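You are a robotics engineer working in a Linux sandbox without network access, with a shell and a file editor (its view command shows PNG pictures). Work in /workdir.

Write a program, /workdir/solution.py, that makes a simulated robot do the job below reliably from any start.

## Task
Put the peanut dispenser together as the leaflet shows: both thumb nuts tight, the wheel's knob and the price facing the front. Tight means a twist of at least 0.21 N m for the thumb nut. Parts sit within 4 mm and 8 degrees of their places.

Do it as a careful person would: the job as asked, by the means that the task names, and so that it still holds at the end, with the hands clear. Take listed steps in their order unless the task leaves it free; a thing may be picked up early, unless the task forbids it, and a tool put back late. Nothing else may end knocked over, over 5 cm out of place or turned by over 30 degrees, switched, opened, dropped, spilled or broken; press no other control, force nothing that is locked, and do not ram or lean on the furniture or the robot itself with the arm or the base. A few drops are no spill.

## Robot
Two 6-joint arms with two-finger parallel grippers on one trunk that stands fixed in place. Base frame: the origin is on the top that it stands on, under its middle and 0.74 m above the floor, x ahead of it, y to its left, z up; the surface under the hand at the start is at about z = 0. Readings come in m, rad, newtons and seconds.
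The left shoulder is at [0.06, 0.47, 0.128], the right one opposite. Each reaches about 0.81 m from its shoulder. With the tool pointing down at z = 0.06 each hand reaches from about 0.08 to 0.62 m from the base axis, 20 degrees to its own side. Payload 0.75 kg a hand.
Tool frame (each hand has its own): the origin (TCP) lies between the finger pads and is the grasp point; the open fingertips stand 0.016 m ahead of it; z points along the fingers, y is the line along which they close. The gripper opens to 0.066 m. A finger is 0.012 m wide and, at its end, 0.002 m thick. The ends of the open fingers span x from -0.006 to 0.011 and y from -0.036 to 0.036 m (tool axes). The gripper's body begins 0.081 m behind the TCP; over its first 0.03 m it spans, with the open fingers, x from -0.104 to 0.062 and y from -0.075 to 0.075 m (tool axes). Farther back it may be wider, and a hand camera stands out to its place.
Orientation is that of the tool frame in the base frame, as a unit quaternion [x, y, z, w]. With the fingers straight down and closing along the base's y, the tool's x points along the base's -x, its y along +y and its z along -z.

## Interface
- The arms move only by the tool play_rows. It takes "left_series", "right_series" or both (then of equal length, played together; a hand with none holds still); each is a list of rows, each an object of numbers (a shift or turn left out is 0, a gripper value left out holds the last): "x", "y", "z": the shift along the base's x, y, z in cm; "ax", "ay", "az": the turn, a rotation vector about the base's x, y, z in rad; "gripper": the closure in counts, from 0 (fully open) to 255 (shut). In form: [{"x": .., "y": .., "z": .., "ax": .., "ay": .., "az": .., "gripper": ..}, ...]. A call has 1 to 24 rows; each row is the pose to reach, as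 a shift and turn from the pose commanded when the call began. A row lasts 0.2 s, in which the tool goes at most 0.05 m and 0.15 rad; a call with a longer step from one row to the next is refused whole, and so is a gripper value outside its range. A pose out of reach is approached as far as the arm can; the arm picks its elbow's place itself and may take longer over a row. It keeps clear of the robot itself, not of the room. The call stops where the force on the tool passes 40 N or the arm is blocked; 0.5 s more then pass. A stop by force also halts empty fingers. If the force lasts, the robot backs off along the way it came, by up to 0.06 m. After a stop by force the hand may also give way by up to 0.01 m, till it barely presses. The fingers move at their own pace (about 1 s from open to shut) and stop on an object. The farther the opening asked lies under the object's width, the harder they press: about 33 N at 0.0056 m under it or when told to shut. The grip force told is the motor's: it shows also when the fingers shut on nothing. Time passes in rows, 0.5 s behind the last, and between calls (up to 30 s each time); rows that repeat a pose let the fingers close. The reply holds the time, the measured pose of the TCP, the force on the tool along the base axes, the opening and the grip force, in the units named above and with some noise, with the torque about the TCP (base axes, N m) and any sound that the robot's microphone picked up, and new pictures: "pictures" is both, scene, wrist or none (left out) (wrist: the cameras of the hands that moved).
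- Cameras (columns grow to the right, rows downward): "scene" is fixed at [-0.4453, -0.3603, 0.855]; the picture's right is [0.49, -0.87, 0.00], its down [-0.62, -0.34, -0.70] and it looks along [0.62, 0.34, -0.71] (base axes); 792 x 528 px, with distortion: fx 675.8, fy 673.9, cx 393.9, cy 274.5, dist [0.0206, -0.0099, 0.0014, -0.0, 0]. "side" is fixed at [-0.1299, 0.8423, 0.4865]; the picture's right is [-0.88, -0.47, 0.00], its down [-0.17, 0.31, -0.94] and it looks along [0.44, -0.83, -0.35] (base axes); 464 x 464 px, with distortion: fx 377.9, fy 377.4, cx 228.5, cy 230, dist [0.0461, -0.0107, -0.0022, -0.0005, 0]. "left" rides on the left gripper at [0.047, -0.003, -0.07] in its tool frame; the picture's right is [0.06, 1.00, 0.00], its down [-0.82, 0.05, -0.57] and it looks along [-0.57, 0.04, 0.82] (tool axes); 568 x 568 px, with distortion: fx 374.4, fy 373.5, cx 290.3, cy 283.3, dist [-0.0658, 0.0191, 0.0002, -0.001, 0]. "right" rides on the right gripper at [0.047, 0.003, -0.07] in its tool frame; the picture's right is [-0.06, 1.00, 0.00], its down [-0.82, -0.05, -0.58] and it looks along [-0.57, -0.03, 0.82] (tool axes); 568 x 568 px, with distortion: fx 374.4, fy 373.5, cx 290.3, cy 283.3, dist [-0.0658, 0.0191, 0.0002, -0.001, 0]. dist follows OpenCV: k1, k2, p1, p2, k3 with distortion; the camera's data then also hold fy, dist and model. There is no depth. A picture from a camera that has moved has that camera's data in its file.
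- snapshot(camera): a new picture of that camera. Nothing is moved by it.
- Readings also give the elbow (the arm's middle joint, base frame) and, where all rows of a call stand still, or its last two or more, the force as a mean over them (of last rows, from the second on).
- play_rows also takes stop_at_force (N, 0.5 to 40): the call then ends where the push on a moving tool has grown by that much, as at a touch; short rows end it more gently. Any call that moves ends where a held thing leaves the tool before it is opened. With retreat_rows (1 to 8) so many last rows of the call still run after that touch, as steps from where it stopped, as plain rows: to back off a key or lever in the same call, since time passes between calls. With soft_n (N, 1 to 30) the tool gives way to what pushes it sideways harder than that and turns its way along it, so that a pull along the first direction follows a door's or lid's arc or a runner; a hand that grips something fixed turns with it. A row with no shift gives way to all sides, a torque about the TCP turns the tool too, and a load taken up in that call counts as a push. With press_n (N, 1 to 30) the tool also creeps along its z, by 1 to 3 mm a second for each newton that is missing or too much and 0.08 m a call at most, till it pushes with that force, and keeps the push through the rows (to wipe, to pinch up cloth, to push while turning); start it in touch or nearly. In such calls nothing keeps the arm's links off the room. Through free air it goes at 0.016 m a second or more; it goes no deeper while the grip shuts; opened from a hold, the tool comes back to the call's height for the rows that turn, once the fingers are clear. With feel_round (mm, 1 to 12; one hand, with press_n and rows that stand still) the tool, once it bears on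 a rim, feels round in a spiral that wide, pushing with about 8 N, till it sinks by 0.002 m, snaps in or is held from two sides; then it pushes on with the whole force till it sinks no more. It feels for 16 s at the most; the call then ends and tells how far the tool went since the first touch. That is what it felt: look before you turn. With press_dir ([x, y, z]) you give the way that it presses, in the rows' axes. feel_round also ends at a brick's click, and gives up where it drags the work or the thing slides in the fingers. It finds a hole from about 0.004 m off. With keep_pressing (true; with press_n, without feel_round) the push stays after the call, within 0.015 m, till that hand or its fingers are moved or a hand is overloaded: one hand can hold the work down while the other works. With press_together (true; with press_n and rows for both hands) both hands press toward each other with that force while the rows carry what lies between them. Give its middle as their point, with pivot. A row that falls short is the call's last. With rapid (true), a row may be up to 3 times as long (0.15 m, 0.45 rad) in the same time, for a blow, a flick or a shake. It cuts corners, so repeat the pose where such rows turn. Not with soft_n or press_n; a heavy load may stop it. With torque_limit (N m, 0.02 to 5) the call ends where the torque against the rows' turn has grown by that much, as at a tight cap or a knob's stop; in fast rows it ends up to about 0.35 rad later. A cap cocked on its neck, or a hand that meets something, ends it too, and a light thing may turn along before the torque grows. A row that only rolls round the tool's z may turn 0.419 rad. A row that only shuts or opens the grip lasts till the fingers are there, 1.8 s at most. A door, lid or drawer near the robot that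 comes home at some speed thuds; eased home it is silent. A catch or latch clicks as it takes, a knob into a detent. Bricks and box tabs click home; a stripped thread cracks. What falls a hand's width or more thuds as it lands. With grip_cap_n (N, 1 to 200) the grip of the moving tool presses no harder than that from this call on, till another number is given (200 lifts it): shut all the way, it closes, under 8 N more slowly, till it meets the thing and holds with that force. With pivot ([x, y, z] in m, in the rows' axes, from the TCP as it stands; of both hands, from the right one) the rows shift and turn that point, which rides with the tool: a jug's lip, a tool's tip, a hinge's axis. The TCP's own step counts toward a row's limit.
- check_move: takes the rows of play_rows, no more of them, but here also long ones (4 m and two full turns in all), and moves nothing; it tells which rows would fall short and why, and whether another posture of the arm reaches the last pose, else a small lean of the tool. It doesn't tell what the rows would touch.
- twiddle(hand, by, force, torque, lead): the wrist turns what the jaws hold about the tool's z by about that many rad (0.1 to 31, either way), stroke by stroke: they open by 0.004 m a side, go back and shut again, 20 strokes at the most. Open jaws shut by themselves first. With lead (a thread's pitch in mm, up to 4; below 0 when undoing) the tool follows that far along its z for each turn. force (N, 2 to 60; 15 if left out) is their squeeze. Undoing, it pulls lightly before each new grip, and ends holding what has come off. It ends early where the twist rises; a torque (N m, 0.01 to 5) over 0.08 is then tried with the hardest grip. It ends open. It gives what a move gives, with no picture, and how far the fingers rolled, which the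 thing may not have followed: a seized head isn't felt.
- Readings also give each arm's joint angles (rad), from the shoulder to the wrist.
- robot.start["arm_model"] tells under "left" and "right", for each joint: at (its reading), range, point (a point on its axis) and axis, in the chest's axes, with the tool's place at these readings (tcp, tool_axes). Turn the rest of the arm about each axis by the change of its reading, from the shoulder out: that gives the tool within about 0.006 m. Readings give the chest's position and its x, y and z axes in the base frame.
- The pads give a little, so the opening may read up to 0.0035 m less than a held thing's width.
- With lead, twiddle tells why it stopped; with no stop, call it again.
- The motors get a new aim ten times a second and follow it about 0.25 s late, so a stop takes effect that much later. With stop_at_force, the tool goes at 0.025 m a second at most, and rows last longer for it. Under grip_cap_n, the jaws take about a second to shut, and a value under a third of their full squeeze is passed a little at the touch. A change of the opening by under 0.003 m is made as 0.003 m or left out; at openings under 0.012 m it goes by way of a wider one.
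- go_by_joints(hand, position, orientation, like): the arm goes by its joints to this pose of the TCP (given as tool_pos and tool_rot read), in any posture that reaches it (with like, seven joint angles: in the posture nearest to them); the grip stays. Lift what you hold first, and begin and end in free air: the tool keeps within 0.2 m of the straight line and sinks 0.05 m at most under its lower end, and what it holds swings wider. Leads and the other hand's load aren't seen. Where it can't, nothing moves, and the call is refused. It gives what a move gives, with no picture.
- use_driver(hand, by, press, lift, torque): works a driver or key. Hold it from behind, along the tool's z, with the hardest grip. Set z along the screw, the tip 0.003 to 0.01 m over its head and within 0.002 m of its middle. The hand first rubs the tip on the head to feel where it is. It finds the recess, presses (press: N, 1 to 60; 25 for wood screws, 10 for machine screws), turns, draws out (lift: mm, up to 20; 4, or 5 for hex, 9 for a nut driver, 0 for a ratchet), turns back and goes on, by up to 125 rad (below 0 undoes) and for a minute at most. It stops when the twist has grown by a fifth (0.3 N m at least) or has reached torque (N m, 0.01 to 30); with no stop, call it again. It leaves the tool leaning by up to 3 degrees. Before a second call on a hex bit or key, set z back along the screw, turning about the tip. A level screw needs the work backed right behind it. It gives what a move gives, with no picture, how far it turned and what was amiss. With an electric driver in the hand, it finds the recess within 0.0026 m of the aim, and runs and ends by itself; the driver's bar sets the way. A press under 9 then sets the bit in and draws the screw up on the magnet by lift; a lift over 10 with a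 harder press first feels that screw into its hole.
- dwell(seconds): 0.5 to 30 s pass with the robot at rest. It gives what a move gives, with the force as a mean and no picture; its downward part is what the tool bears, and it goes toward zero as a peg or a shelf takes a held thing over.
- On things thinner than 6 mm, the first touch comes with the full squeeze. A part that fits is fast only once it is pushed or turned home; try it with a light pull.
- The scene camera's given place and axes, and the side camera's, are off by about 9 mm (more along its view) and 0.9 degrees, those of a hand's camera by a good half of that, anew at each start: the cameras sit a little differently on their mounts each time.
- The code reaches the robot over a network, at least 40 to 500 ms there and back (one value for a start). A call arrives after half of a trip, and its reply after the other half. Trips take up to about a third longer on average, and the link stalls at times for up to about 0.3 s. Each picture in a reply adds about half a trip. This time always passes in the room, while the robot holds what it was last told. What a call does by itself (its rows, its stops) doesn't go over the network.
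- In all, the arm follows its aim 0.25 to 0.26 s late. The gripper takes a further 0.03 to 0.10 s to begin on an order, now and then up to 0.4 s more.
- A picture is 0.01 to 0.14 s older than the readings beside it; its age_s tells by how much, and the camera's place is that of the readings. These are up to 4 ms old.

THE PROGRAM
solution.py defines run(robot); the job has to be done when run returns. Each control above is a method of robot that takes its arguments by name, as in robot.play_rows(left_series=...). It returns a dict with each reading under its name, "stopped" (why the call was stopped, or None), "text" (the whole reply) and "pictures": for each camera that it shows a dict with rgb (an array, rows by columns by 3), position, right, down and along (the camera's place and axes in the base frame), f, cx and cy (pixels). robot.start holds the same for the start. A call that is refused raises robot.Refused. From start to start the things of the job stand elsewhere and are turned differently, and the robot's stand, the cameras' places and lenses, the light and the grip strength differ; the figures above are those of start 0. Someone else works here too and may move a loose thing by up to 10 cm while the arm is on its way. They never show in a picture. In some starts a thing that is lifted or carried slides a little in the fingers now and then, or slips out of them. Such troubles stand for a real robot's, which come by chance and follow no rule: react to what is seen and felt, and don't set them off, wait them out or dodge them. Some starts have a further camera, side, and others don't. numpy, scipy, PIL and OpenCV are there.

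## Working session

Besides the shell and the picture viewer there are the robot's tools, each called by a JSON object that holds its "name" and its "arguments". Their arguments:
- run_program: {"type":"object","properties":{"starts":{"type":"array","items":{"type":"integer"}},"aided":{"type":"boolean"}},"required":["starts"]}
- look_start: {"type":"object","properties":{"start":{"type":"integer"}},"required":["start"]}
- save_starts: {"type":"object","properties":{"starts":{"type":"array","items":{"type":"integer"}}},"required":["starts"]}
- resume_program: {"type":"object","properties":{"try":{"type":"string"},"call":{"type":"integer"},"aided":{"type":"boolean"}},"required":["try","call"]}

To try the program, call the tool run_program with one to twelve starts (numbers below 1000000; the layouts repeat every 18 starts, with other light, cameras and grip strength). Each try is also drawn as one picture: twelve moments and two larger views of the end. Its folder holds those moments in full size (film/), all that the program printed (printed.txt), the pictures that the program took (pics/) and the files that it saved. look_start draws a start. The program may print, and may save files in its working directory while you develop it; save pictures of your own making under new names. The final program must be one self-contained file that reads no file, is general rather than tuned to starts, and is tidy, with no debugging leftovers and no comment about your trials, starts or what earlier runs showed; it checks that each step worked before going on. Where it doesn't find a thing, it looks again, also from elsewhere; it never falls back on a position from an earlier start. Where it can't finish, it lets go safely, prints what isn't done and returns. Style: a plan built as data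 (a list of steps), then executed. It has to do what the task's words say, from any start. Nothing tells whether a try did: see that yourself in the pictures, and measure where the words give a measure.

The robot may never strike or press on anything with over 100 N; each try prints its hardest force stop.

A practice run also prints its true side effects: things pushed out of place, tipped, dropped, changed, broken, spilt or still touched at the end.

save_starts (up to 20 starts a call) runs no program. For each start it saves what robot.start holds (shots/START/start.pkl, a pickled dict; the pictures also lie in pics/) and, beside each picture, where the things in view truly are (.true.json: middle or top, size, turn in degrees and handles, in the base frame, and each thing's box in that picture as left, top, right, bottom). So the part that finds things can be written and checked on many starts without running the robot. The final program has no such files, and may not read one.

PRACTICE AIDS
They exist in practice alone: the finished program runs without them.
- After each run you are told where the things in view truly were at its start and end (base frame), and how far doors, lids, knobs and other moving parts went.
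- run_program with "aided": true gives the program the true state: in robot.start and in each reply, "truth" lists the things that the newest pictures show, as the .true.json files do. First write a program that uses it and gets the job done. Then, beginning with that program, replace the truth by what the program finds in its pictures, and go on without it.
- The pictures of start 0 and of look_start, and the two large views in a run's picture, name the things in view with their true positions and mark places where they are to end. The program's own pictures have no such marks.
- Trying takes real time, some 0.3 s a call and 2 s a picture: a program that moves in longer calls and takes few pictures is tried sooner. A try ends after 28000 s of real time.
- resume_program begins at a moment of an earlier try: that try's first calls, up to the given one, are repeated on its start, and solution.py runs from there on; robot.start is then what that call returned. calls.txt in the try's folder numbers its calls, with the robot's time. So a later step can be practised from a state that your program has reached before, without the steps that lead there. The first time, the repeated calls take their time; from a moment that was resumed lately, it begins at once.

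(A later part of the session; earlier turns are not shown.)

```bash
cd /workdir; cat src/30_vision.py src/40_arm.py
```

```text
# ---------------------------------------------------------------- pictures and edge fitting

class Picture:
    """A picture of a hand camera, with its lens and the joint angles that it was taken at."""

    def __init__(self, data, arm):
        self.rgb, self.arm, self.joints = data["rgb"], arm, arm.joints
        self.call = data.get("call")  #dev
        self.focal, self.centre = np.array([data["f"], data["fy"]]), np.array([data["cx"], data["cy"]])
        self.dist = np.array(data["dist"], float)
        axes = Rotation.from_matrix(np.c_[data["right"], data["down"], data["along"]]).as_matrix()
        self.stated = pose(np.array(data["position"]) * 1000, axes)
        self.tone = np.sqrt(self.rgb.astype(np.float32) + 10) * 16
        self.size = np.array(self.rgb.shape[1::-1])
        self.blocked = np.zeros(self.rgb.shape[:2], np.uint8)
        self.masks = None

    @property
    def frame(self):
        """The camera's pose in the base frame, by the arm's present calibration."""
        return self.arm.tool(self.joints) @ self.arm.mount

    def project(self, points):
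        """Pixels of points that are given in the camera's frame."""
        xy = points[..., :2] / np.maximum(points[..., 2:], 1)
        r2, k = np.minimum((xy * xy).sum(-1, keepdims=True), 2.0), self.dist
        bent = xy * (1 + k[0] * r2 + k[1] * r2 * r2) + 2 * k[[2, 3]] * xy[..., :1] * xy[..., 1:]
        return (bent + k[[3, 2]] * (r2 + 2 * xy * xy)) * self.focal + self.centre

    def rays(self, pixels):
        """Directions in the camera's frame in which the pixels look."""
        lens = np.array([[self.focal[0], 0, self.centre[0]], [0, self.focal[1], self.centre[1]], [0, 0, 1]])
        xy = cv2.undistortPoints(np.array(pixels, float).reshape(-1, 1, 2), lens, self.dist).reshape(-1, 2)
        return np.c_[xy, np.ones(len(xy))]

    def cover(self, mask, corners, margin=4):
        """Marks in the mask what a convex body, given in the camera's frame, covers."""
        def in_view(points):
            return norm(points[:, :2], axis=1) < 1.4 * points[:, 2]

        if not in_view(corners).all():
            a, b = np.triu_indices(len(corners), 1)
            corners = np.concatenate([corners[a] + (corners[b] - corners[a]) * s for s in np.linspace(0, 1, 25)])
            corners = corners[in_view(corners)]
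        if len(corners):
            hull = cv2.convexHull(self.project(corners).round().astype(np.int32))
            cv2.fillConvexPoly(mask, hull, 1)
            cv2.polylines(mask, [hull], True, 1, 2 * margin + 1)

    def shows(self, pixels):
        index = np.clip(pixels, 0, self.size - 1).astype(int)
        within = ((pixels > 3) & (pixels < self.size - 4)).all(-1)
        return within & (self.blocked[index[..., 1], index[..., 0]] == 0)

    def steps(self, pixels, normals, reach, count):
        """Along each normal, the offsets and the strengths of the strongest steps in colour."""
        offsets = np.arange(-reach - 1.5, reach + 1.6, 0.5)
        spots = pixels[:, None] + offsets[:, None] * normals[:, None]
        sideways = normals[:, None, ::-1] * (1, -1)
        colours = sum(cv2.remap(self.tone, (spots + k * sideways).astype(np.float32), None, cv2.INTER_LINEAR,
                                borderMode=cv2.BORDER_REPLICATE) for k in range(-2, 3)) / 5
        slope = norm(colours[:, 4:] - colours[:, :-4] + colours[:, 3:-1] - colours[:, 1:-3], axis=2) / 3
        before, here, after = slope[:, :-2], slope[:, 1:-1], slope[:, 2:]
        strength = ((here >= before) & (here > after) & self.shows(spots[:, 3:-3])) * here ** 2 / (here ** 2 + 25)
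        exact = offsets[3:-3] + 0.25 * (before - after) / np.minimum(before - 2 * here + after, -1e-6)
        best = np.argsort(-strength, axis=1)[:, :count]
        return np.take_along_axis(exact, best, 1), np.take_along_axis(strength, best, 1)


class Group:
    """Shapes at fixed poses to each other, fitted as one."""

    def __init__(self, members):
        self.members = members

    def edges(self, eye):
        found = []
        for shape, frame in self.members:
            points, tangents = shape.edges(apply(inv(frame), eye))
            points, tangents = apply(frame, points), tangents @ frame[:3, :3].T
            others = [member for member in self.members if member[1] is not frame]
            seen = ~hidden(points, eye, others, -0.8)
            found.append(np.c_[points, tangents][seen])
        found = np.concatenate(found)
        return found[:, :3], found[:, 3:]


def hidden(points, eye, screens, margin):
    result = np.zeros(len(points), bool)
    for shape, frame in screens:
        result |= shape.hides(apply(inv(frame), points), apply(inv(frame), eye), margin)
    return result


def outline(picture, shape, frame, screens=(), most=900):
    """A shape's visible edge points with their pixels and normals; poses are in the camera's frame."""
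    points, tangents = shape.edges(inv(frame)[:3, 3])
    placed = apply(frame, points)
    pixels = picture.project(placed)
    ways = picture.project(placed + tangents @ frame[:3, :3].T) - pixels
    lengths = norm(ways, axis=1)
    index = np.flatnonzero(picture.shows(pixels) & (placed[:, 2] > 15) & (lengths * placed[:, 2] > 0.3 * picture.focal[0]))
    index = index[~hidden(placed[index], np.zeros(3), screens, 0.8)]
    index = index[::1 + len(index) // most]
    return points[index], pixels[index], ways[index, ::-1] * (-1, 1) / lengths[index, None]


@dataclass
class Fit:
    frame: np.ndarray
    doubt: np.ndarray
    score: float = 0.0
    count: int = 0


def fit(picture, shape, guess, doubt, screens=()):
    """Moves a shape from a guessed pose in the camera's frame till its edges lie on the picture's.

    Many starts are drawn from the guess's covariance `doubt`, and the best one is polished. The
    score is the share of the visible edge points that meet a clear step in colour.
    """
    frame, prior = guess, np.linalg.inv(doubt)
    for width, starts, most in ((1.0, 64, 260), (0.1, 32, 320), (0.0, 1, 900)):
        points, pixels, normals = outline(picture, shape, frame, screens, most)
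        if len(points) < 12:
            return Fit(guess, doubt)
        placed = apply(frame, points)
        pull = np.c_[normals, -(normals * placed[:, :2]).sum(1) / placed[:, 2]] * picture.focal[0] / placed[:, 2:]
        pull = pull @ frame[:3, :3]
        slopes = np.c_[pull, np.cross(points, pull)]
        squares = (slopes[:, :, None] * slopes[:, None]).reshape(-1, 36)
        scatter = np.sqrt(((slopes @ doubt) * slopes).sum(1).mean() * width)
        offsets, strengths = picture.steps(pixels, normals, int(np.clip(2.5 * scatter, 4, 50)), 6 if width else 3)
        moves = RANDOM.multivariate_normal(np.zeros(6), doubt * width, starts, check_valid="ignore")
        moves[0] = 0
        moved = untwist(inv(guess) @ frame)
        for blur in np.geomspace(max(1.2, 0.4 * scatter), 0.8, 10):
            misses = offsets - (moves @ slopes.T)[..., None]
            votes = strengths * np.exp(-0.5 * (misses / blur) ** 2)
            total = votes.sum(2)
            weights = total / (total + 0.15) * min(1, 150 / len(points)) / blur ** 2
            certainty = (weights @ squares).reshape(-1, 6, 6) + prior
            drive = (weights * (votes * misses).sum(2) / (total + 1e-9)) @ slopes - (moves + moved) @ prior
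            moves = moves + np.linalg.solve(certainty, drive[..., None])[..., 0]
        scores = votes.max(2).mean(1)
        best = np.argmax(scores - 0.004 * (((moves + moved) @ prior) * (moves + moved)).sum(1))
        frame = frame @ twist(moves[best])
    return Fit(frame, np.linalg.inv(certainty[best]), float(scores[best]), len(points))


def fit_fingers(picture, guess, opening):
    """Finds the tool frame in a hand camera's frame from the dark outline of the open fingers."""
    fingers = Fingers(opening)
    points, pixels, normals = outline(picture, fingers, guess)
    cores = picture.project(apply(guess, np.sign(points[:, 1:2]) * (0, opening / 2 + 8, 0) + (5, 0, -10)))
    inward = normals * np.sign(((cores - pixels) * normals).sum(1))[:, None]
    dark = (cv2.GaussianBlur(picture.rgb.max(2), (0, 0), 1) < 75).astype(np.float32)
    shifts = box(np.arange(-18, 18.1, 1.5), np.arange(-18, 18.1, 1.5), np.arange(-18, 18.1, 2))
    spots = picture.project(apply(guess, points[::2]) + shifts[:, None])
    contrast = sum(np.sign(k) * cv2.remap(dark, (spots + k * inward[::2]).astype(np.float32), None, cv2.INTER_LINEAR)
                   for k in (-9, -4, 4, 9))
    guess = pose(shifts[contrast.mean(1).argmax()]) @ guess
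    return fit(picture, fingers, guess, spread(2, 0.5))


# ---------------------------------------------------------------- the arms

UPPER_ARM, ELBOW_BEND, FOREARM, HAND = np.hypot(300, 60), np.arctan2(60, 300), 300.0, 199.7
REACH = UPPER_ARM + FOREARM - 9
LOWEST = np.array([-2.9, -1.5, 0.45, -1.5, 0.3, -2.98])
HIGHEST = np.array([2.9, 1.17, 2.85, 1.5, 2.13, 2.98])
DOWN = pose(axes=np.diag([-1.0, 1, -1]))
OPEN = 66.0
PINCH = np.array([2.5, 0, 10])
PARKED = np.array([0, -0.5, 1.75, 0, 1.8, 0])
SLACK = np.array([0.004, 0.008, 0.005, 0.005, 0.005, 0.009])
CALIBRATION_SIGMA = np.r_[np.full(6, 1.7 * DEG), np.array([0.1, 0.2, 0.6, 0.6]) * DEG, [0.8] * 3, [0.4 * DEG] * 3]


def hand_spheres(opening):
    """Spheres (x, y, z, radius) in the tool frame that cover the hand; the first 24 are its fingers."""
    finger = [(0, 1.5, 14, 2), (6, 1.5, 14, 2), (-1, 3, 8, 3.5), (7, 3, 8, 3.5), (-3, 5.5, 0, 5.5), (8, 5.5, 0, 5.5),
              (-5, 8.5, -12, 8), (11, 8.5, -12, 8), (-9, 13, -30, 12), (14, 13, -30, 12),
              (-13, 18, -53, 16), (18, 18, -53, 16)]
    spheres = [(x, s * (y + opening / 2), z, r) for s in BOTH for x, y, z, r in finger]
    spheres += [(x, y, -96, 18) for x in (-13, 13) for y in range(-66, 67, 22)]
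    spheres += [(50, 0, -78, 18), (-55, 0, -130, 25)] + [(-82, y, -128, 29) for y in (-8, 8)]
    return np.array(spheres + [(0, 0, z, 40) for z in (-125, -160, -200)], float)


class Arm:
    """One arm: its kinematics, its errors as learnt from pictures, and its moves.

    Joint angles are those of the motors. `tool` and `joints_for` go between them and the true pose,
    by the `errors` of the joints and by a `trim` that holds only where the hand is at work.
    """

    def __init__(self, robot, side):
        self.robot, self.side = robot, side
        start = robot.start
        self.shoulder = (np.array(start["arm_model"][side]["point"][1]) + start["chest position"]) * 1000
        self.errors, self.trim = np.zeros(len(CALIBRATION_SIGMA)), pose()
        self.read(start)
        self.aim, self.anchored = self.joints.copy(), False
        self.bias, self.slack = np.zeros(6), SLACK.copy()
        self.stated_mount = inv(self.forward(self.joints)) @ Picture(start["pictures"][side], self).stated
        self.mount = None
        self.load = self.hold = self.grasped = None

    def read(self, reply):
        self.reply = reply
        self.opening = reply[self.side + "_width"] * 1000
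        axes = Rotation.from_quat(reply[self.side + "_tool_rot"]).as_matrix()
        self.joints = self.inverse(pose(np.array(reply[self.side + "_tool_pos"]) * 1000, axes))

    # Kinematics

    def links(self, q):
        """Poses of the upper arm, the forearm at the elbow, the wrist and the tool."""
        upper = pose(self.shoulder, rot((0, 0, q[0])) @ rot((0, q[1], 0)))
        fore = upper @ pose((60, 0, 300), rot((0, q[2], 0)))
        wrist = fore @ pose((0, 0, FOREARM), rot((0, 0, q[3])) @ rot((0, q[4], 0)))
        return upper, fore, wrist, wrist @ flat(z=HAND, yaw=q[5])

    def forward(self, q):
        return self.links(q)[3]

    def inverse(self, frame):
        wrist = frame[:3, 3] - frame[:3, 2] * HAND - self.shoulder
        span = np.clip(norm(wrist), 50, UPPER_ARM + FOREARM - 0.01)
        waist, slope = np.arctan2(wrist[1], wrist[0]), np.arctan2(norm(wrist[:2]), wrist[2])
        upper = slope - np.arccos((UPPER_ARM ** 2 + span ** 2 - FOREARM ** 2) / (2 * UPPER_ARM * span)) - ELBOW_BEND
        fore = slope + np.arccos((FOREARM ** 2 + span ** 2 - UPPER_ARM ** 2) / (2 * FOREARM * span))
        rest = (rot((0, 0, waist)) @ rot((0, fore, 0))).T @ frame[:3, :3]
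        return np.array([waist, upper, fore - upper, np.arctan2(rest[1, 2], rest[0, 2]), lean(rest),
                         np.arctan2(rest[2, 1], -rest[2, 0])])

    @staticmethod
    def bend(q, errors):
        """How far the joints truly stand from their motors: a zero offset, and sag under gravity."""
        pitch, weight = q[1] + q[2], 0.63
        forearm_roll = weight * np.sin(pitch) * np.sin(q[4]) * -np.sin(q[3])
        wrist = weight * (np.sin(pitch) * np.cos(q[4]) * np.cos(q[3]) + np.cos(pitch) * np.sin(q[4]))
        elbow = 3.4 * np.sin(pitch)
        torques = np.array([6.2 * np.sin(q[1] + ELBOW_BEND) + elbow, elbow, forearm_roll, wrist])
        return errors[:6] + np.r_[0, errors[6:10] * torques, 0]

    def tool(self, q=None, errors=None):
        q = self.joints if q is None else q
        errors = self.errors if errors is None else errors
        return self.trim @ self.forward(q + self.bend(q, errors)) @ twist(errors[10:])

    def joints_for(self, frame):
        q = self.inverse(inv(self.trim) @ frame @ inv(twist(self.errors[10:])))
        return q - self.bend(q, self.errors)

    def ease(self, frame):
        """How far the pose lies within the arm's limits, in rad; below zero it is out of reach."""
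        if norm(frame[:3, 3] - frame[:3, 2] * HAND - self.shoulder) > REACH:
            return -1.0
        q = self.joints_for(frame)
        return min((q - LOWEST).min(), (HIGHEST - q).min())

    def spheres(self, frame, opening, whole=True):
        """Spheres in the base frame that cover the hand at this pose, and with `whole` the forearm."""
        hand = hand_spheres(min(opening, OPEN))
        hand[:, :3] = apply(frame, hand[:, :3])
        if not whole:
            return hand
        fore = self.links(self.inverse(frame))[1]
        return np.r_[hand, np.c_[apply(fore, box([0], [0], range(0, 300, 45))), np.full(7, 42)]]

    # Moves

    def play(self, aims, pace=1.0, rest=0, closure=None, **options):
        """Commands the joint angles in turn; `pace` is the share of the top speed."""
        path = [self.aim]
        for aim in aims:
            frames = [self.forward(q) for q in np.linspace(path[-1], aim, 7)]
            steps = [untwist(inv(a) @ b) for a, b in zip(frames, frames[1:])]
            count = int(6 * max(max(norm(step[:3]) / 44, norm(step[3:]) / 0.13) for step in steps) / pace) + 1
            path += list(np.linspace(path[-1], aim, count + 1)[1:])
        path = path[1:] + [path[-1]] * rest
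        while path:
            batch, path = path[:24], path[24:]
            start, rows = self.forward(self.aim), []
            for end in map(self.forward, batch):
                values = np.r_[(end - start)[:3, 3] / 10, rotvec(end @ inv(start))]
                rows.append(dict(zip(("x", "y", "z", "ax", "ay", "az"), values.tolist())))
                if closure is not None:
                    rows[-1]["gripper"] = closure
            before = self.joints  #dev
            self.read(self.robot.play_rows(**{self.side + "_series": rows}, **options))
            record(self, before, batch)  #dev
            self.aim = batch[-1].copy()
            if self.reply["stopped"] or "out of reach" in self.reply["text"]:
                self.aim, self.anchored = self.joints.copy(), False
                notes = [line for line in self.reply["text"].splitlines() if "out of reach" in line]
                raise Stop(f"the {self.side} arm stopped: {self.reply['stopped'] or notes[0]}")

    def anchor(self, q):
        """Commands a pose near the present one outright, since rows only count from the last command."""
        frame = self.forward(q)
        self.read(self.robot.go_by_joints(hand=self.side, position=(frame[:3, 3] / 1000).tolist(),
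                                          orientation=Rotation.from_matrix(frame[:3, :3]).as_quat().tolist(),
                                          like=self.reply[self.side + "_joint angles"]))
        dbg("anchor", (q - self.joints) * 1000, self.reply["text"].splitlines()[0])  #dev
        self.aim, self.anchored = q.copy(), True

    def relax(self):
        """Takes the push out of all joints."""
        self.play([self.joints + self.bias], rest=1)

    def grip(self, opening):
        closure = int(np.clip(round(255 * (1 - opening / OPEN)), 0, 255))
        self.play([self.aim], rest=3, closure=closure)

    def nudge(self, steps):
        """Moves each joint by its step, making up for its friction; those without a step are left alone."""
        ways = np.sign(steps)
        taut = np.where(ways, self.joints + self.bias + ways * self.slack, self.aim)
        self.play([taut, taut + ways * np.maximum(abs(steps), 0.0012)], 0.4, rest=1)
        self.learn_friction(ways)

    def learn_friction(self, ways):
        """Notes how far each joint that was driven one way or the other stayed behind its aim."""
        surprise = (self.aim - self.joints - self.bias - ways * self.slack) * abs(ways)
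        slack = np.clip(self.slack + 0.4 * ways * surprise, 0.3 * SLACK, 3 * SLACK)
        self.bias = np.clip(self.bias + surprise - ways * (slack - self.slack), -0.03, 0.03)
        self.slack = slack

    def steps_to(self, goal, point, tolerance, span=30, tilt=0.016):
        """The joint steps that take `point` of the tool to where the goal has it, less those too small to matter.

        The wrist sticks and jumps, so it is left alone within `tilt`, and the other joints make up for it.
        A turn about the vertical counts by how far it moves something `span` away.
        """
        def miss(q):
            frame = self.tool(q)
            return np.r_[apply(goal, point) - apply(frame, point), span * rotvec(goal @ inv(frame))[2]]

        wanted, free = self.joints_for(goal), [0, 1, 2, 5]
        wanted[3:5] = np.where(abs(wanted - self.joints)[3:5] > tilt, wanted[3:5], self.joints[3:5])
        levers = np.array([miss(wanted) - miss(wanted + 1e-4 * unit) for unit in np.eye(6)[free]]).T / 1e-4
        wanted[free] += np.linalg.solve(levers, miss(wanted))
        steps = wanted - self.joints
        sideways = norm(levers - np.outer(levers[:, 1], levers[2] / levers[2, 1]), axis=0)
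        self.residue = sideways * steps[free]  #dev
        steps[[0, 2, 5]] *= (sideways * abs(steps[free]) > tolerance)[[0, 2, 3]]
        return steps

    def height(self, point):
        return apply(self.tool(), point)[2]

    def radius(self, point):
        """How far the point sinks for each rad of the shoulder."""
        return norm((apply(self.tool(), point) - self.shoulder)[:2])

    def glide(self, goal, point=np.zeros(3)):
        self.nudge(self.steps_to(goal, point, 0.5))

    def poise(self, goal, point, tolerance, lift, span=30, tries=30):
        """Comes to rest where a swing of the shoulder alone, by `lift` downward, will reach the goal.

        One joint alone moves the hand truly, whereas several together make it wander by a millimetre.
        """
        for _ in range(tries):
            steps = self.steps_to(goal, point, tolerance, span)
            steps[1] -= lift / self.radius(point)
            above = self.height(point) - apply(goal, point)[2] - lift
            dbg("      poise", self.residue, above, steps * 1000, self.bias * 1000, self.slack * 1000)  #dev
            if abs(above) < 2 and abs(steps[1]) * self.radius(point) < 2.5:
                steps[1] = 0
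            if not steps.any():
                return True
            self.nudge(steps)
        return False

    def lower(self, goal, point, swing=False, stride=3.5, leeway=np.inf):
        """Lowers `point` to the goal with a push of a few newtons at most, and tells how much is left.

        With `swing` the shoulder alone does it, and gives up if the point strays by more than `leeway`.
        """
        friction, target, stalls, extra = (self.bias, self.slack), apply(goal, point), 0, 0
        left = self.height(point) - target[2]
        while left > 0.5 and stalls < 5 and extra < 3:
            if swing:
                steps = np.eye(6)[1] * min(left, stride) / self.radius(point)
            else:
                steps = self.steps_to(raised(goal, max(0, left - stride)), point, 0.4, tilt=0.025)
            steps[1] = max(0, steps[1]) + extra * 0.003
            self.nudge(steps)
            self.bias, self.slack = friction
            before, left = left, self.height(point) - target[2]
            extra = extra + 1 if before - left < 0.3 * min(before, stride) else 0
            stalls += extra > 0
            dbg("      lower", left, (target - apply(self.tool(), point))[:2], steps * 1000, self.reply[self.side + "_contact_force"])  #dev
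            if norm((apply(self.tool(), point) - target)[:2]) > leeway:
                break
        return left

    def rise(self, *heights):
        """Goes straight up, by these heights in turn, as far as the arm can."""
        here = self.tool()
        for height in heights:
            if self.ease(raised(here, height)) > -0.03:
                self.glide(raised(here, height), PINCH)

    def look(self):
        """A new picture of the hand's camera. The first ones also tell where the camera sits on the hand."""
        for _ in range(4):
            picture = Picture(self.robot.snapshot(camera=self.side)["pictures"][self.side], self)
            if self.mount is None:
                found = fit_fingers(picture, inv(self.stated_mount), self.opening)
                self.mount = inv(found.frame) if found.score > 0.75 else None
            if self.mount is not None:
                for body in Fingers(self.opening).bodies():
                    picture.cover(picture.blocked, apply(inv(self.mount), body))
                return picture
        raise Trouble(f"the {self.side} camera does not show the fingers clearly")
```

```bash
cd /workdir; cat src/50_plan.py src/60_world.py src/65_finder.py src/70_calibration.py
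```

```text
# ---------------------------------------------------------------- the plan

@dataclass(frozen=True)
class Hold:
    """A way to pinch a part: where, across which width, and along which headings the fingers close."""
    point: tuple
    width: float
    headings: tuple = (0, 180)
    tilts: tuple = (0, -10, 10, -20, 20, -30, 30, -40, 40)
    cost: float = 0.0


ALL_ROUND = tuple(range(0, 360, 30))
HOLDS = {
    "dish": [Hold((0, 0, 12), 58)],
    "cup": [Hold((0, 0, 30), 45, ALL_ROUND)],
    "bridge": [Hold((0, 0, 5), 60)],
    "nut": [Hold((0, 0, 11), 30, ALL_ROUND, (0, -10, 10, -20, 20))],
    "spout": [Hold((0, 0, 36), 56, (0, 90, 180, 270))],
    "housing": [Hold((0, 0, 34), 56, (90, 270)), Hold((0, 0, 23), 56, cost=0.3)],
    "wheel": [Hold((0, -43.2, 17.2), 28.6, (90, 270))],
    "hopper": [Hold((0, 0, 92), 56)],
    "lid": [Hold((0, 0, 27), 22.8, ALL_ROUND)],
    "plate": [Hold((0, 0, 32), 6), Hold((0, 0, 32), 60, (90, 270), cost=0.5)],
}
SYMMETRY = {"case": 2, "dish": 2, "cup": 12, "bridge": 2, "nut": 12, "spout": 4, "housing": 2, "hopper": 2, "lid": 2}


@dataclass
class Step:
    """One step of the leaflet. `seat` is the part's place in the frame of the foot, whose front is -y.

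    The part enters its `host` at `depth` over the seat; from `snug` over it there is under `play` to either side.
    In a `blind` step the held part hides the dispenser from the hand's camera.
    """
    text: str
    name: str
    seat: tuple
    host: str
    depth: float
    snug: float
    play: float
    torque: float = 0.0
    blind: bool = False

    @property
    def kind(self):
        return self.name.split()[-1]


PLAN = [
    Step("set the dish between the foot's brackets", "dish", (0, 10, 14), "foot", 4.5, 4.5, 0.8),
    Step("stand the cup in the dish", "cup", (0, 10, 18), "dish", 14, 13, 1.2),
    Step("lay the bridge on the posts", "bridge", (0, 10, 88), "foot", 20, 18.5, 0.8),
    Step("tighten the left thumb nut", "left nut", (-70, 10, 96), "foot", 12.5, 12, 0.8, torque=0.21),
    Step("tighten the right thumb nut", "right nut", (70, 10, 96), "foot", 12.5, 12, 0.8, torque=0.21),
    Step("hang the spout in the bridge", "spout", (0, 10, 70), "bridge", 26, 4, 1.5),
    Step("set the housing in the spout", "housing", (0, 10, 104), "spout", 8, 8, 0.8),
    Step("lay the wheel in the notches, knob to the front", "wheel", (0, 10, 120.8), "housing", 35, 19, 1.0),
    Step("set the hopper in the housing", "hopper", (0, 10, 146), "housing", 8, 8, 0.8, blind=True),
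    Step("put the lid on the hopper", "lid", (0, 10, 246), "hopper", 8, 8, 0.8, blind=True),
    Step("stand the price plate in its slot, price to the front", "plate", (-62, -54, 17), "foot", 8.4, 8, 0.8),
]


# ---------------------------------------------------------------- the bench and the ways across it

STEADY_ELBOW = 1.45
TAKING, PARTING = 26, 12
AXLE = box([0], (-28, 28), [17.2])


@dataclass(eq=False)
class Thing:
    kind: str
    frame: np.ndarray

    @property
    def shape(self):
        return SHAPES[self.kind]

    @property
    def top(self):
        return apply(self.frame, self.shape.cloud)[:, 2].max()


@dataclass
class Grasp:
    """How an arm holds a part at some place. `grip` is the tool's pose in the part's frame."""
    arm: Arm
    hold: Hold
    tilt: float
    grip: np.ndarray
    cost: float


def misfit(thing, seat):
    """How far the thing's middle is beside its place in the seat, and how far any of it is too high."""
    local, shape = inv(seat) @ thing.frame, thing.shape
    marks = AXLE if thing.kind == "wheel" else shape.cloud
    return norm((apply(local, shape.middle) - shape.middle)[:2]), (apply(local, marks) - marks)[:, 2].max()


def best_pair(picks, places):
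    """The cost of the best way from one place to another, and its grasps at both ends."""
    pairs = [(picks[sort].cost + places[sort].cost, picks[sort], places[sort]) for sort in picks if sort in places]
    return min(pairs, key=lambda pair: pair[0], default=(np.inf, None, None))


class Bench:
    """Where the things are, and which poses and ways keep clear of them."""

    def __init__(self, arms):
        self.arms = arms
        self.things = [Thing("mast", pose())]
        self.things += [Thing(kind, flat(*arm.shoulder[:2])) for arm in arms for kind in ("arm base", "arm's berth")]

    def gap(self, spheres, ignore=(), table=True):
        """The least distance, up to 40, between the spheres and the table or a thing on it."""
        least = min(40, (spheres[:, 2] - spheres[:, 3]).min()) if table else 40
        for thing in self.things:
            if thing not in ignore:
                local = apply(inv(thing.frame), spheres[:, :3])
                near = norm(local - local.clip(thing.shape.low, thing.shape.high), axis=1) - spheres[:, 3] < least
                if near.any():
                    least = min(least, (thing.shape.distance(local[near]) - spheres[near, 3]).min())
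        return least

    def room(self, arm, frames, opening, load=None, ignore=()):
        """The least gap that the arm and its load leave at these tool poses."""
        spheres = [arm.spheres(frame, opening) for frame in frames]
        if load is not None:
            spheres += [np.pad(apply(frame, load), ((0, 0), (0, 1))) for frame in frames]
        return self.gap(np.concatenate(spheres), ignore)

    def route(self, arm, goal):
        """Joint angles that lead the arm to the joint angles `goal`, with as little detour as is safe."""
        load = arm.load and apply(arm.load.frame, arm.load.shape.cloud)

        def room(joints):
            return self.room(arm, [arm.tool(q) for q in joints], arm.opening, load)

        def detours(q, guesses):
            frame = arm.tool(q)
            inward = np.r_[(arm.shoulder - frame[:3, 3])[:2], 0]
            shifts = [inward / norm(inward) * back + (0, 0, up) for back in (0, 70, 180) for up in (0, 40, 90, 160, 260)]
            shifted = [arm.joints_for(pose(s) @ frame) for s in shifts if arm.ease(pose(s) @ frame) > 0]
            swung = [q - (0, lift, 0, 0, 0, 0) for lift in (0.12, 0.3, 0.55)]
            swung += list(RANDOM.normal(q - (0, 0.3, 0, 0, 0, 0), 0.2, (guesses, 6)))
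            return [q] + shifted + [np.clip(aim, LOWEST, HIGHEST) for aim in swung]

        def length(way):
            return norm(np.diff(way, axis=0) * (450, 450, 350, 60, 100, 30), axis=1).sum()

        def clear(a, b, margin):
            return room(np.linspace(a, b, 2 + int(length([a, b]) / 20))) > margin

        start = arm.joints
        for wanted, leeway, guesses in ((22, 2, 0), (8, 2, 0), (4, 4, 40)):
            margin = min(wanted, room([start]) - leeway, room([goal]) - leeway)
            firsts = [q for q in detours(start, guesses) if clear(start, q, margin)]
            lasts = [q for q in detours(goal, guesses) if clear(q, goal, margin)]
            for way in sorted(([start, a, b, goal] for a in firsts for b in lasts), key=length):
                if clear(way[1], way[2], margin):
                    return way[1:]
        raise Trouble(f"the {arm.side} arm has no clear way")

    def travel(self, arm, goal):
        """Takes the arm to the joint angles, after the other one has got out of the way."""
        for other in self.arms:
            if other is not arm and abs(other.aim - PARKED).max() > 0.05:
                self.go(other, PARKED)
        self.go(arm, goal)

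    def go(self, arm, goal):
        before, arm.trim = arm.joints, pose()
        for aim in self.route(arm, goal):
            if norm(aim - before) > 1e-3:
                arm.play([aim], 0.5 if arm.load else 0.8, rest=3 if np.array_equal(aim, goal) else 0)
                arm.learn_friction(np.sign(aim - before) * (abs(aim - before) > 5 * SLACK))
                before = aim
                if not arm.anchored:
                    arm.anchor(aim)

    def viewpoints(self, arm, spot, distance, slant=0, side=0):
        """Joint angles at which the camera sees the spot past the fingers, best first.

        The line of sight should lean by `slant` degrees, and run `side` degrees off the arm's own way.
        """
        outward = np.arctan2(*(spot - arm.shoulder)[1::-1])
        sight = arm.stated_mount[:3, 3] + distance * np.array([-np.sin(22 * DEG), 0, np.cos(22 * DEG)])
        choices = sorted(product(range(-165, 166, 15), range(-20, 61, 5)),
                         key=lambda c: abs(c[0] - side) + 3 * abs(c[1] - slant))
        for bearing, leaning in choices:
            frame = flat(*spot, outward + bearing * DEG) @ DOWN @ turn(y=(22 - leaning) * DEG) @ pose(-sight)
            if arm.ease(frame) > 0.03 and self.room(arm, [frame], OPEN) > 25:
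                yield arm.joints_for(frame)

    def clearance(self, arm, thing, grip, opening, ignore):
        """The least gap that the hand leaves when it comes down to hold the thing in this way."""
        frames = [raised(thing.frame @ grip, z) for z in (0, 20, 40, 65)]
        body = arm.spheres(frames[0], opening)[24:]
        itself = (thing.shape.distance(apply(inv(thing.frame), body[:, :3])) - body[:, 3]).min()
        return min(self.room(arm, frames, opening, ignore=ignore), self.gap(body, ignore) - 4, itself - 4)

    def grasps(self, thing, frame, lift=65, spare=TAKING, care=0.4, sorts=None, ignore=()):
        """The best grasp of each sort on the thing at this pose; those of one sort differ only by its symmetry.

        The fingers open `spare` wider than the thing. A stretched arm is unsteady, which counts by `care`.
        """
        found = {}
        for arm, hold in product(self.arms, HOLDS[thing.kind]):
            for bearing, tilt in product(hold.headings, hold.tilts):
                sort = arm, hold, tilt, bearing % (360 // SYMMETRY.get(thing.kind, 1))
                if sorts is not None and sort not in sorts:
                    continue
                grip = flat(*hold.point, bearing * DEG) @ DOWN @ turn(y=tilt * DEG) @ pose(-PINCH)
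                ease = min(arm.ease(raised(frame @ grip, z)) for z in (0, lift))
                if ease <= 0:
                    continue
                stretch = max(0, STEADY_ELBOW - arm.joints_for(raised(frame @ grip, lift / 3))[2])
                cost = hold.cost + abs(tilt) / 80 + 4 * max(0, 0.15 - ease) + care * stretch * (1 + 2 * stretch)
                if sort not in found or cost < found[sort].cost:
                    gap = self.clearance(arm, Thing(thing.kind, frame), grip, hold.width + spare, [thing, *ignore])
                    cost += max(0, 7 - gap) / 7
                    if gap > 0.5 and (sort not in found or cost < found[sort].cost):
                        found[sort] = Grasp(arm, hold, tilt, grip, cost)
        return found

    def free_places(self, kind, near, ignore=()):
        """Poses in which a thing of this kind could stand clear of all others, those next to `near` first."""
        size = norm(SHAPES[kind].cloud[:, :2], axis=1).max()
        spots = sorted(box(range(80, 441, 30), range(-330, 331, 30), [0]), key=lambda spot: norm((spot - near)[:2]))
        yaws = np.arange(0, 360 / SYMMETRY.get(kind, 1), 45) * DEG
        for spot in spots:
            if self.gap(np.array([[*spot[:2], z, size] for z in (0, 50, 100)]), ignore, table=False) > 15:
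                yield from (flat(*spot, yaw) for yaw in yaws)

    def stopover(self, thing, picks, places):
        """The best free place to put the thing down on its way: the whole cost, the first two grasps, the pose."""
        best, ideal = (np.inf, None, None, None), sum(min(g.cost for g in end.values()) for end in (picks, places))
        sorts = {sort for end in (picks, places) for sort in sorted(end, key=lambda s: end[s].cost)[:12]}
        for frame in islice(self.free_places(thing.kind, (140, 0, 0), [thing]), 240):
            there = self.grasps(thing, frame, sorts=sorts)
            cost, pick, put = best_pair(picks, there)
            cost += best_pair(there, places)[0]
            if cost < best[0]:
                best = cost, pick, put, frame
            if cost < ideal + 0.8:
                break
        return best


    def way_to(self, thing, loose):
        """Which of the loose things keeps the hand off this one, and a grasp and a free place to move it by."""
        for other in sorted(loose, key=lambda other: norm((other.frame - thing.frame)[:2, 3]))[1:4]:
            if self.grasps(thing, thing.frame, ignore=[other]):
                picks = self.grasps(other, other.frame)
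                places = (frame for frame in self.free_places(other.kind, other.frame[:3, 3], [other])
                          if norm((frame - thing.frame)[:2, 3]) > 170)
                for frame in islice(places, 120 if picks else 0):
                    cost, pick, put = best_pair(picks, self.grasps(other, frame, sorts=picks))
                    if cost < 2 * min(grasp.cost for grasp in picks.values()) + 0.6:
                        return other, pick, put, frame
        raise Trouble(f"no hand can get at the {thing.kind}")

# ---------------------------------------------------------------- finding things

# How each kind shows from above: as patches of colour, each a box in the thing's own frame.
PATCHES = {
    "foot": [("green", box((-100, 100), (-70, 70), (0, 14)))],
    "board": [("brown", box((-100, 100), (-62, 62), (0, 6)))],
    "bridge": [("black", box((-85, 85), (-17, 17), (0, 8)))],
    "plate": [("yellow", box((-30, 30), (-4, 4), (0, 36)))],
    "case": [("brown", box((-100, 100), (-24, 24), (0, 131)))],
    "leaflet": [("not wood", box((-210, 210), (-92, 92), (0, 10))), ("dark", box((75, 175), (-85, -57), (0, 45)))],
    "lid": [("red or dark", box((-61, 61), (-29, 29), (7, 11)))],
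    "housing": [("red or dark", box((-28, 28), (-28, 28), (0, 48)))],
    "dish": [("pale", box((-50, 50), (-29, 29), (0, 18)))],
    "spout": [("pale", box((-28, 28), (-28, 28), (10, 42)))],
    "hopper": [("not wood", box((-60, 60), (-28, 28), (40, 90)))],
    "wheel": [("not wood", box((-17, 17), (-48, 24), (10, 24))), ("black", box((-13, 13), (-50, -37), (10, 24)))],
    "cup": [("not wood", box((-20, 20), (-20, 20), (0, 40)))],
    "nut": [("yellow", box((-13, 13), (-13, 13), (0, 15)))],
}
LOOKALIKE_TURN = {"foot": 180, "board": 180, "housing": 90}
RESTING_HEIGHT = {"bridge": 18, "plate": 9}
CELL = 4
GRID = np.stack(np.meshgrid(np.arange(-100, 800, CELL), np.arange(-700, 700, CELL), [0.0]), -1)[:, :, 0]


def colours(picture):
    """Masks of the colours that things have, judged against the wood of the table."""
    red, light, blue = np.log(cv2.GaussianBlur(picture.rgb, (0, 0), 1) + np.float32(4)).transpose(2, 0, 1)
    red, blue = red - light, blue - light
    wood = (abs(red - blue - 0.5) < 0.27) & (light > 4.5) & (picture.blocked == 0)
    red, blue, light = (value - np.median(value[wood]) if wood.any() else value for value in (red, blue, light))
    yellow = blue + 0.9 * red < -0.22
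    wood = (blue - red < 0.12) & (light > -0.6) & ~yellow
    return {"wood": wood, "not wood": ~wood, "yellow": yellow, "dark": light < -0.7,
            "green": (red < -0.27) & (light < -0.3),
            "brown": (light < -0.5) & (red > -0.2) | (red - blue > 0.3),
            "black": (light < -0.7) & (abs(red + 0.1) < 0.17),
            "red or dark": (red > 0.55) | (light < -0.8) & (red > -0.2),
            "pale": (blue - red > 0.12) & (red > -0.27) & (light > -1)}


def chart(colour, height, pictures, known):
    """A map from above of where the pictures show the colour at this height: 1 if all do, 0 if none does."""
    hits, seen = 0.027, 0.05
    for picture in pictures:
        to_camera, covered = inv(picture.frame), picture.blocked.copy()
        for thing in known:
            for solid in thing.shape.solids:
                picture.cover(covered, apply(to_camera @ thing.frame, solid))
        local = apply(to_camera, GRID + (0, 0, height))
        pixels = picture.project(local).astype(np.float32)
        weight = cv2.remap(1 - covered, pixels, None, cv2.INTER_NEAREST) * (400 / norm(local, axis=2)) ** 2
        picture.masks = picture.masks or colours(picture)
        hits = hits + weight * cv2.remap(picture.masks[colour].view(np.uint8), pixels, None, cv2.INTER_NEAREST)
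        seen = seen + weight
    return ((hits / seen) ** 2).astype(np.float32)


def pattern(corners):
    """A filter that answers to a patch with these corners and a clear rim round it."""
    half = int(abs(corners[:, :2]).max() / CELL) + 5
    patch = np.zeros((2 * half + 1, 2 * half + 1), np.uint8)
    cv2.fillConvexPoly(patch, cv2.convexHull(((corners[:, :2] / CELL + half) * 16).astype(np.int32)), 1, shift=4)
    rim = cv2.dilate(patch, np.ones((7, 7), np.uint8)) - patch
    return (patch / patch.sum() - rim / rim.sum()).astype(np.float32)


def candidates(kind, rest, pictures, known, count=4):
    """Places on the table where the kind's patches match best, when it lies in the pose `rest`."""
    period = 2 * np.pi / SYMMETRY.get(kind, 1) if lean(rest) < 0.1 else 2 * np.pi
    angles = np.arange(0, period, min(0.2, 18 / norm(SHAPES[kind].high - SHAPES[kind].low)))
    scores = 0
    for colour, corners in PATCHES[kind]:
        seen = chart(colour, apply(rest, corners)[:, 2].max() - 1, pictures, known)
        scores += np.array([cv2.filter2D(seen, -1, pattern(apply(flat(yaw=angle) @ rest, corners)))
                            for angle in angles]) / len(PATCHES[kind])
    wood = cv2.erode((chart("wood", 0, pictures, []) > 0.6).view(np.uint8), np.ones((5, 5), np.uint8))
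    table = cv2.fillConvexPoly(np.zeros_like(wood), cv2.convexHull(cv2.findNonZero(wood)), 1) if wood.any() else 0
    best = scores.max(0) * np.where(table, 1, 0.7)
    for _ in range(count):
        row, column = np.unravel_index(best.argmax(), best.shape)
        yield float(best[row, column]), flat(*GRID[row, column], angles[scores[:, row, column].argmax()])
        best[norm(GRID - GRID[row, column], axis=2) < 35] = -1


def sight(picture, shape, frame, doubt, known=()):
    """Fits a shape near a pose in the base frame; the result is in the base frame too."""
    camera = picture.frame
    screens = [(thing.shape, inv(camera) @ thing.frame) for thing in known if norm((thing.frame - frame)[:2, 3]) < 350]
    found = fit(picture, shape, inv(camera) @ frame, doubt, screens)
    found.frame = camera @ found.frame
    return found


def sight_widely(picture, shape, frame, doubts, known=()):
    """Fits within the first doubt; a fit within a later, wider one counts only if it is clearly better."""
    best = sight(picture, shape, frame, doubts[0], known)
    for doubt in doubts[1:]:
        if best.score < 0.7:
            seen = sight(picture, shape, sight(picture, shape, frame, doubt, known).frame, doubts[0], known)
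            best = seen if seen.score > best.score + 0.07 else best
    return best


def best_views(pictures, shape, frame):
    """The pictures that show most of the shape at this pose, best first."""
    def worth(picture):
        local = apply(inv(picture.frame) @ frame, shape.cloud)
        return picture.shows(picture.project(local)).mean() ** 2 * 400 / norm(local.mean(0))
    return sorted((picture for picture in pictures if worth(picture) > 0.15), key=worth, reverse=True)


def search(kind, pictures, known, rest=None, shift=(4, 4, 1.5), degrees=(0.5, 0.5, 5)):
    """The best place for a thing of this kind, with how well its colour and its edges speak for it."""
    rest = flat(z=RESTING_HEIGHT.get(kind, 0)) if rest is None else rest
    shape, doubt, top, place = SHAPES[kind], spread(shift, degrees, inv(rest)), 0, None
    for match, guess in candidates(kind, rest, pictures, known):
        views = best_views(pictures, shape, guess @ rest)[:3]
        for angle in {0, LOOKALIKE_TURN.get(kind, 0)} if views and match > max(0.15, top - 0.35) else ():
            fits = [sight(view, shape, guess @ flat(yaw=angle * DEG) @ rest, doubt, known) for view in views]
            score = (match + 2 * np.mean([f.score for f in fits])) / 3
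            dbg("   candidate", kind, match, guess[:2, 3], [round(f.score, 2) for f in fits])  #dev
            if score > top:
                middle = min(fits, key=lambda f: sum(norm((f.frame - g.frame)[:3, 3]) for g in fits) - f.score)
                top, place = score, level(middle.frame @ inv(rest)) @ rest
    return top, place


# ---------------------------------------------------------------- calibration

class Calibration:
    """Learns the errors of both arms, and the place of the foot, from all the looks at the foot."""

    def __init__(self, arms, foot):
        self.arms, self.foot, self.views = arms, foot, []
        self.sigma = np.r_[CALIBRATION_SIGMA, CALIBRATION_SIGMA, 60, 60, 0.3]
        self.first = np.r_[arms[0].errors, arms[1].errors, foot.frame[:2, 3], heading(foot.frame)]
        self.state = np.zeros(len(self.sigma))
        self.doubt = np.eye(len(self.sigma))

    def unpack(self, state):
        values = self.first + state * self.sigma
        return dict(zip(self.arms, values[:-3].reshape(2, -1))), flat(values[-3], values[-2], 0, values[-1])

    def expect(self, picture, state):
        """The foot's pose in the picture's camera frame."""
        errors, foot = self.unpack(state)
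        return inv(picture.arm.tool(picture.joints, errors[picture.arm]) @ picture.arm.mount) @ foot

    def slopes(self, picture):
        back = inv(self.expect(picture, self.state))
        units = np.eye(len(self.state)) * 0.01
        return np.array([untwist(back @ self.expect(picture, self.state + unit)) for unit in units]).T / 0.01

    def add(self, picture, guess=None):
        """Fits the foot in the picture and learns from it. Tells whether it was seen well."""
        slopes = self.slopes(picture)
        if guess is None:
            guess, doubt = self.expect(picture, self.state), slopes @ self.doubt @ slopes.T * 2 + spread(1, 0.3)
        else:
            doubt = spread(4, 1.5)
        found = fit(picture, self.foot.shape, guess, doubt)
        dbg("foot view", picture.arm.side, found.score, found.count, mmdeg(inv(guess) @ found.frame))  #dev
        if found.score < 0.5 or found.count < 300:
            return False
        self.views.append((picture, found.frame, np.linalg.inv(found.doubt + spread(0.3, 0.12)), slopes))
        for _ in range(4):
            certainty, drive = np.eye(len(self.state)), -self.state
            for view, seen, weight, slopes in self.views:
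                miss = untwist(inv(self.expect(view, self.state)) @ seen)
                weight = weight / np.sqrt(1 + miss @ weight @ miss / 20)
                certainty, drive = certainty + slopes.T @ weight @ slopes, drive + slopes.T @ weight @ miss
            self.doubt = np.linalg.inv(certainty)
            self.state = self.state + self.doubt @ drive
        errors, self.foot.frame = self.unpack(self.state)
        for arm in self.arms:
            arm.errors = errors[arm]
        return True
```

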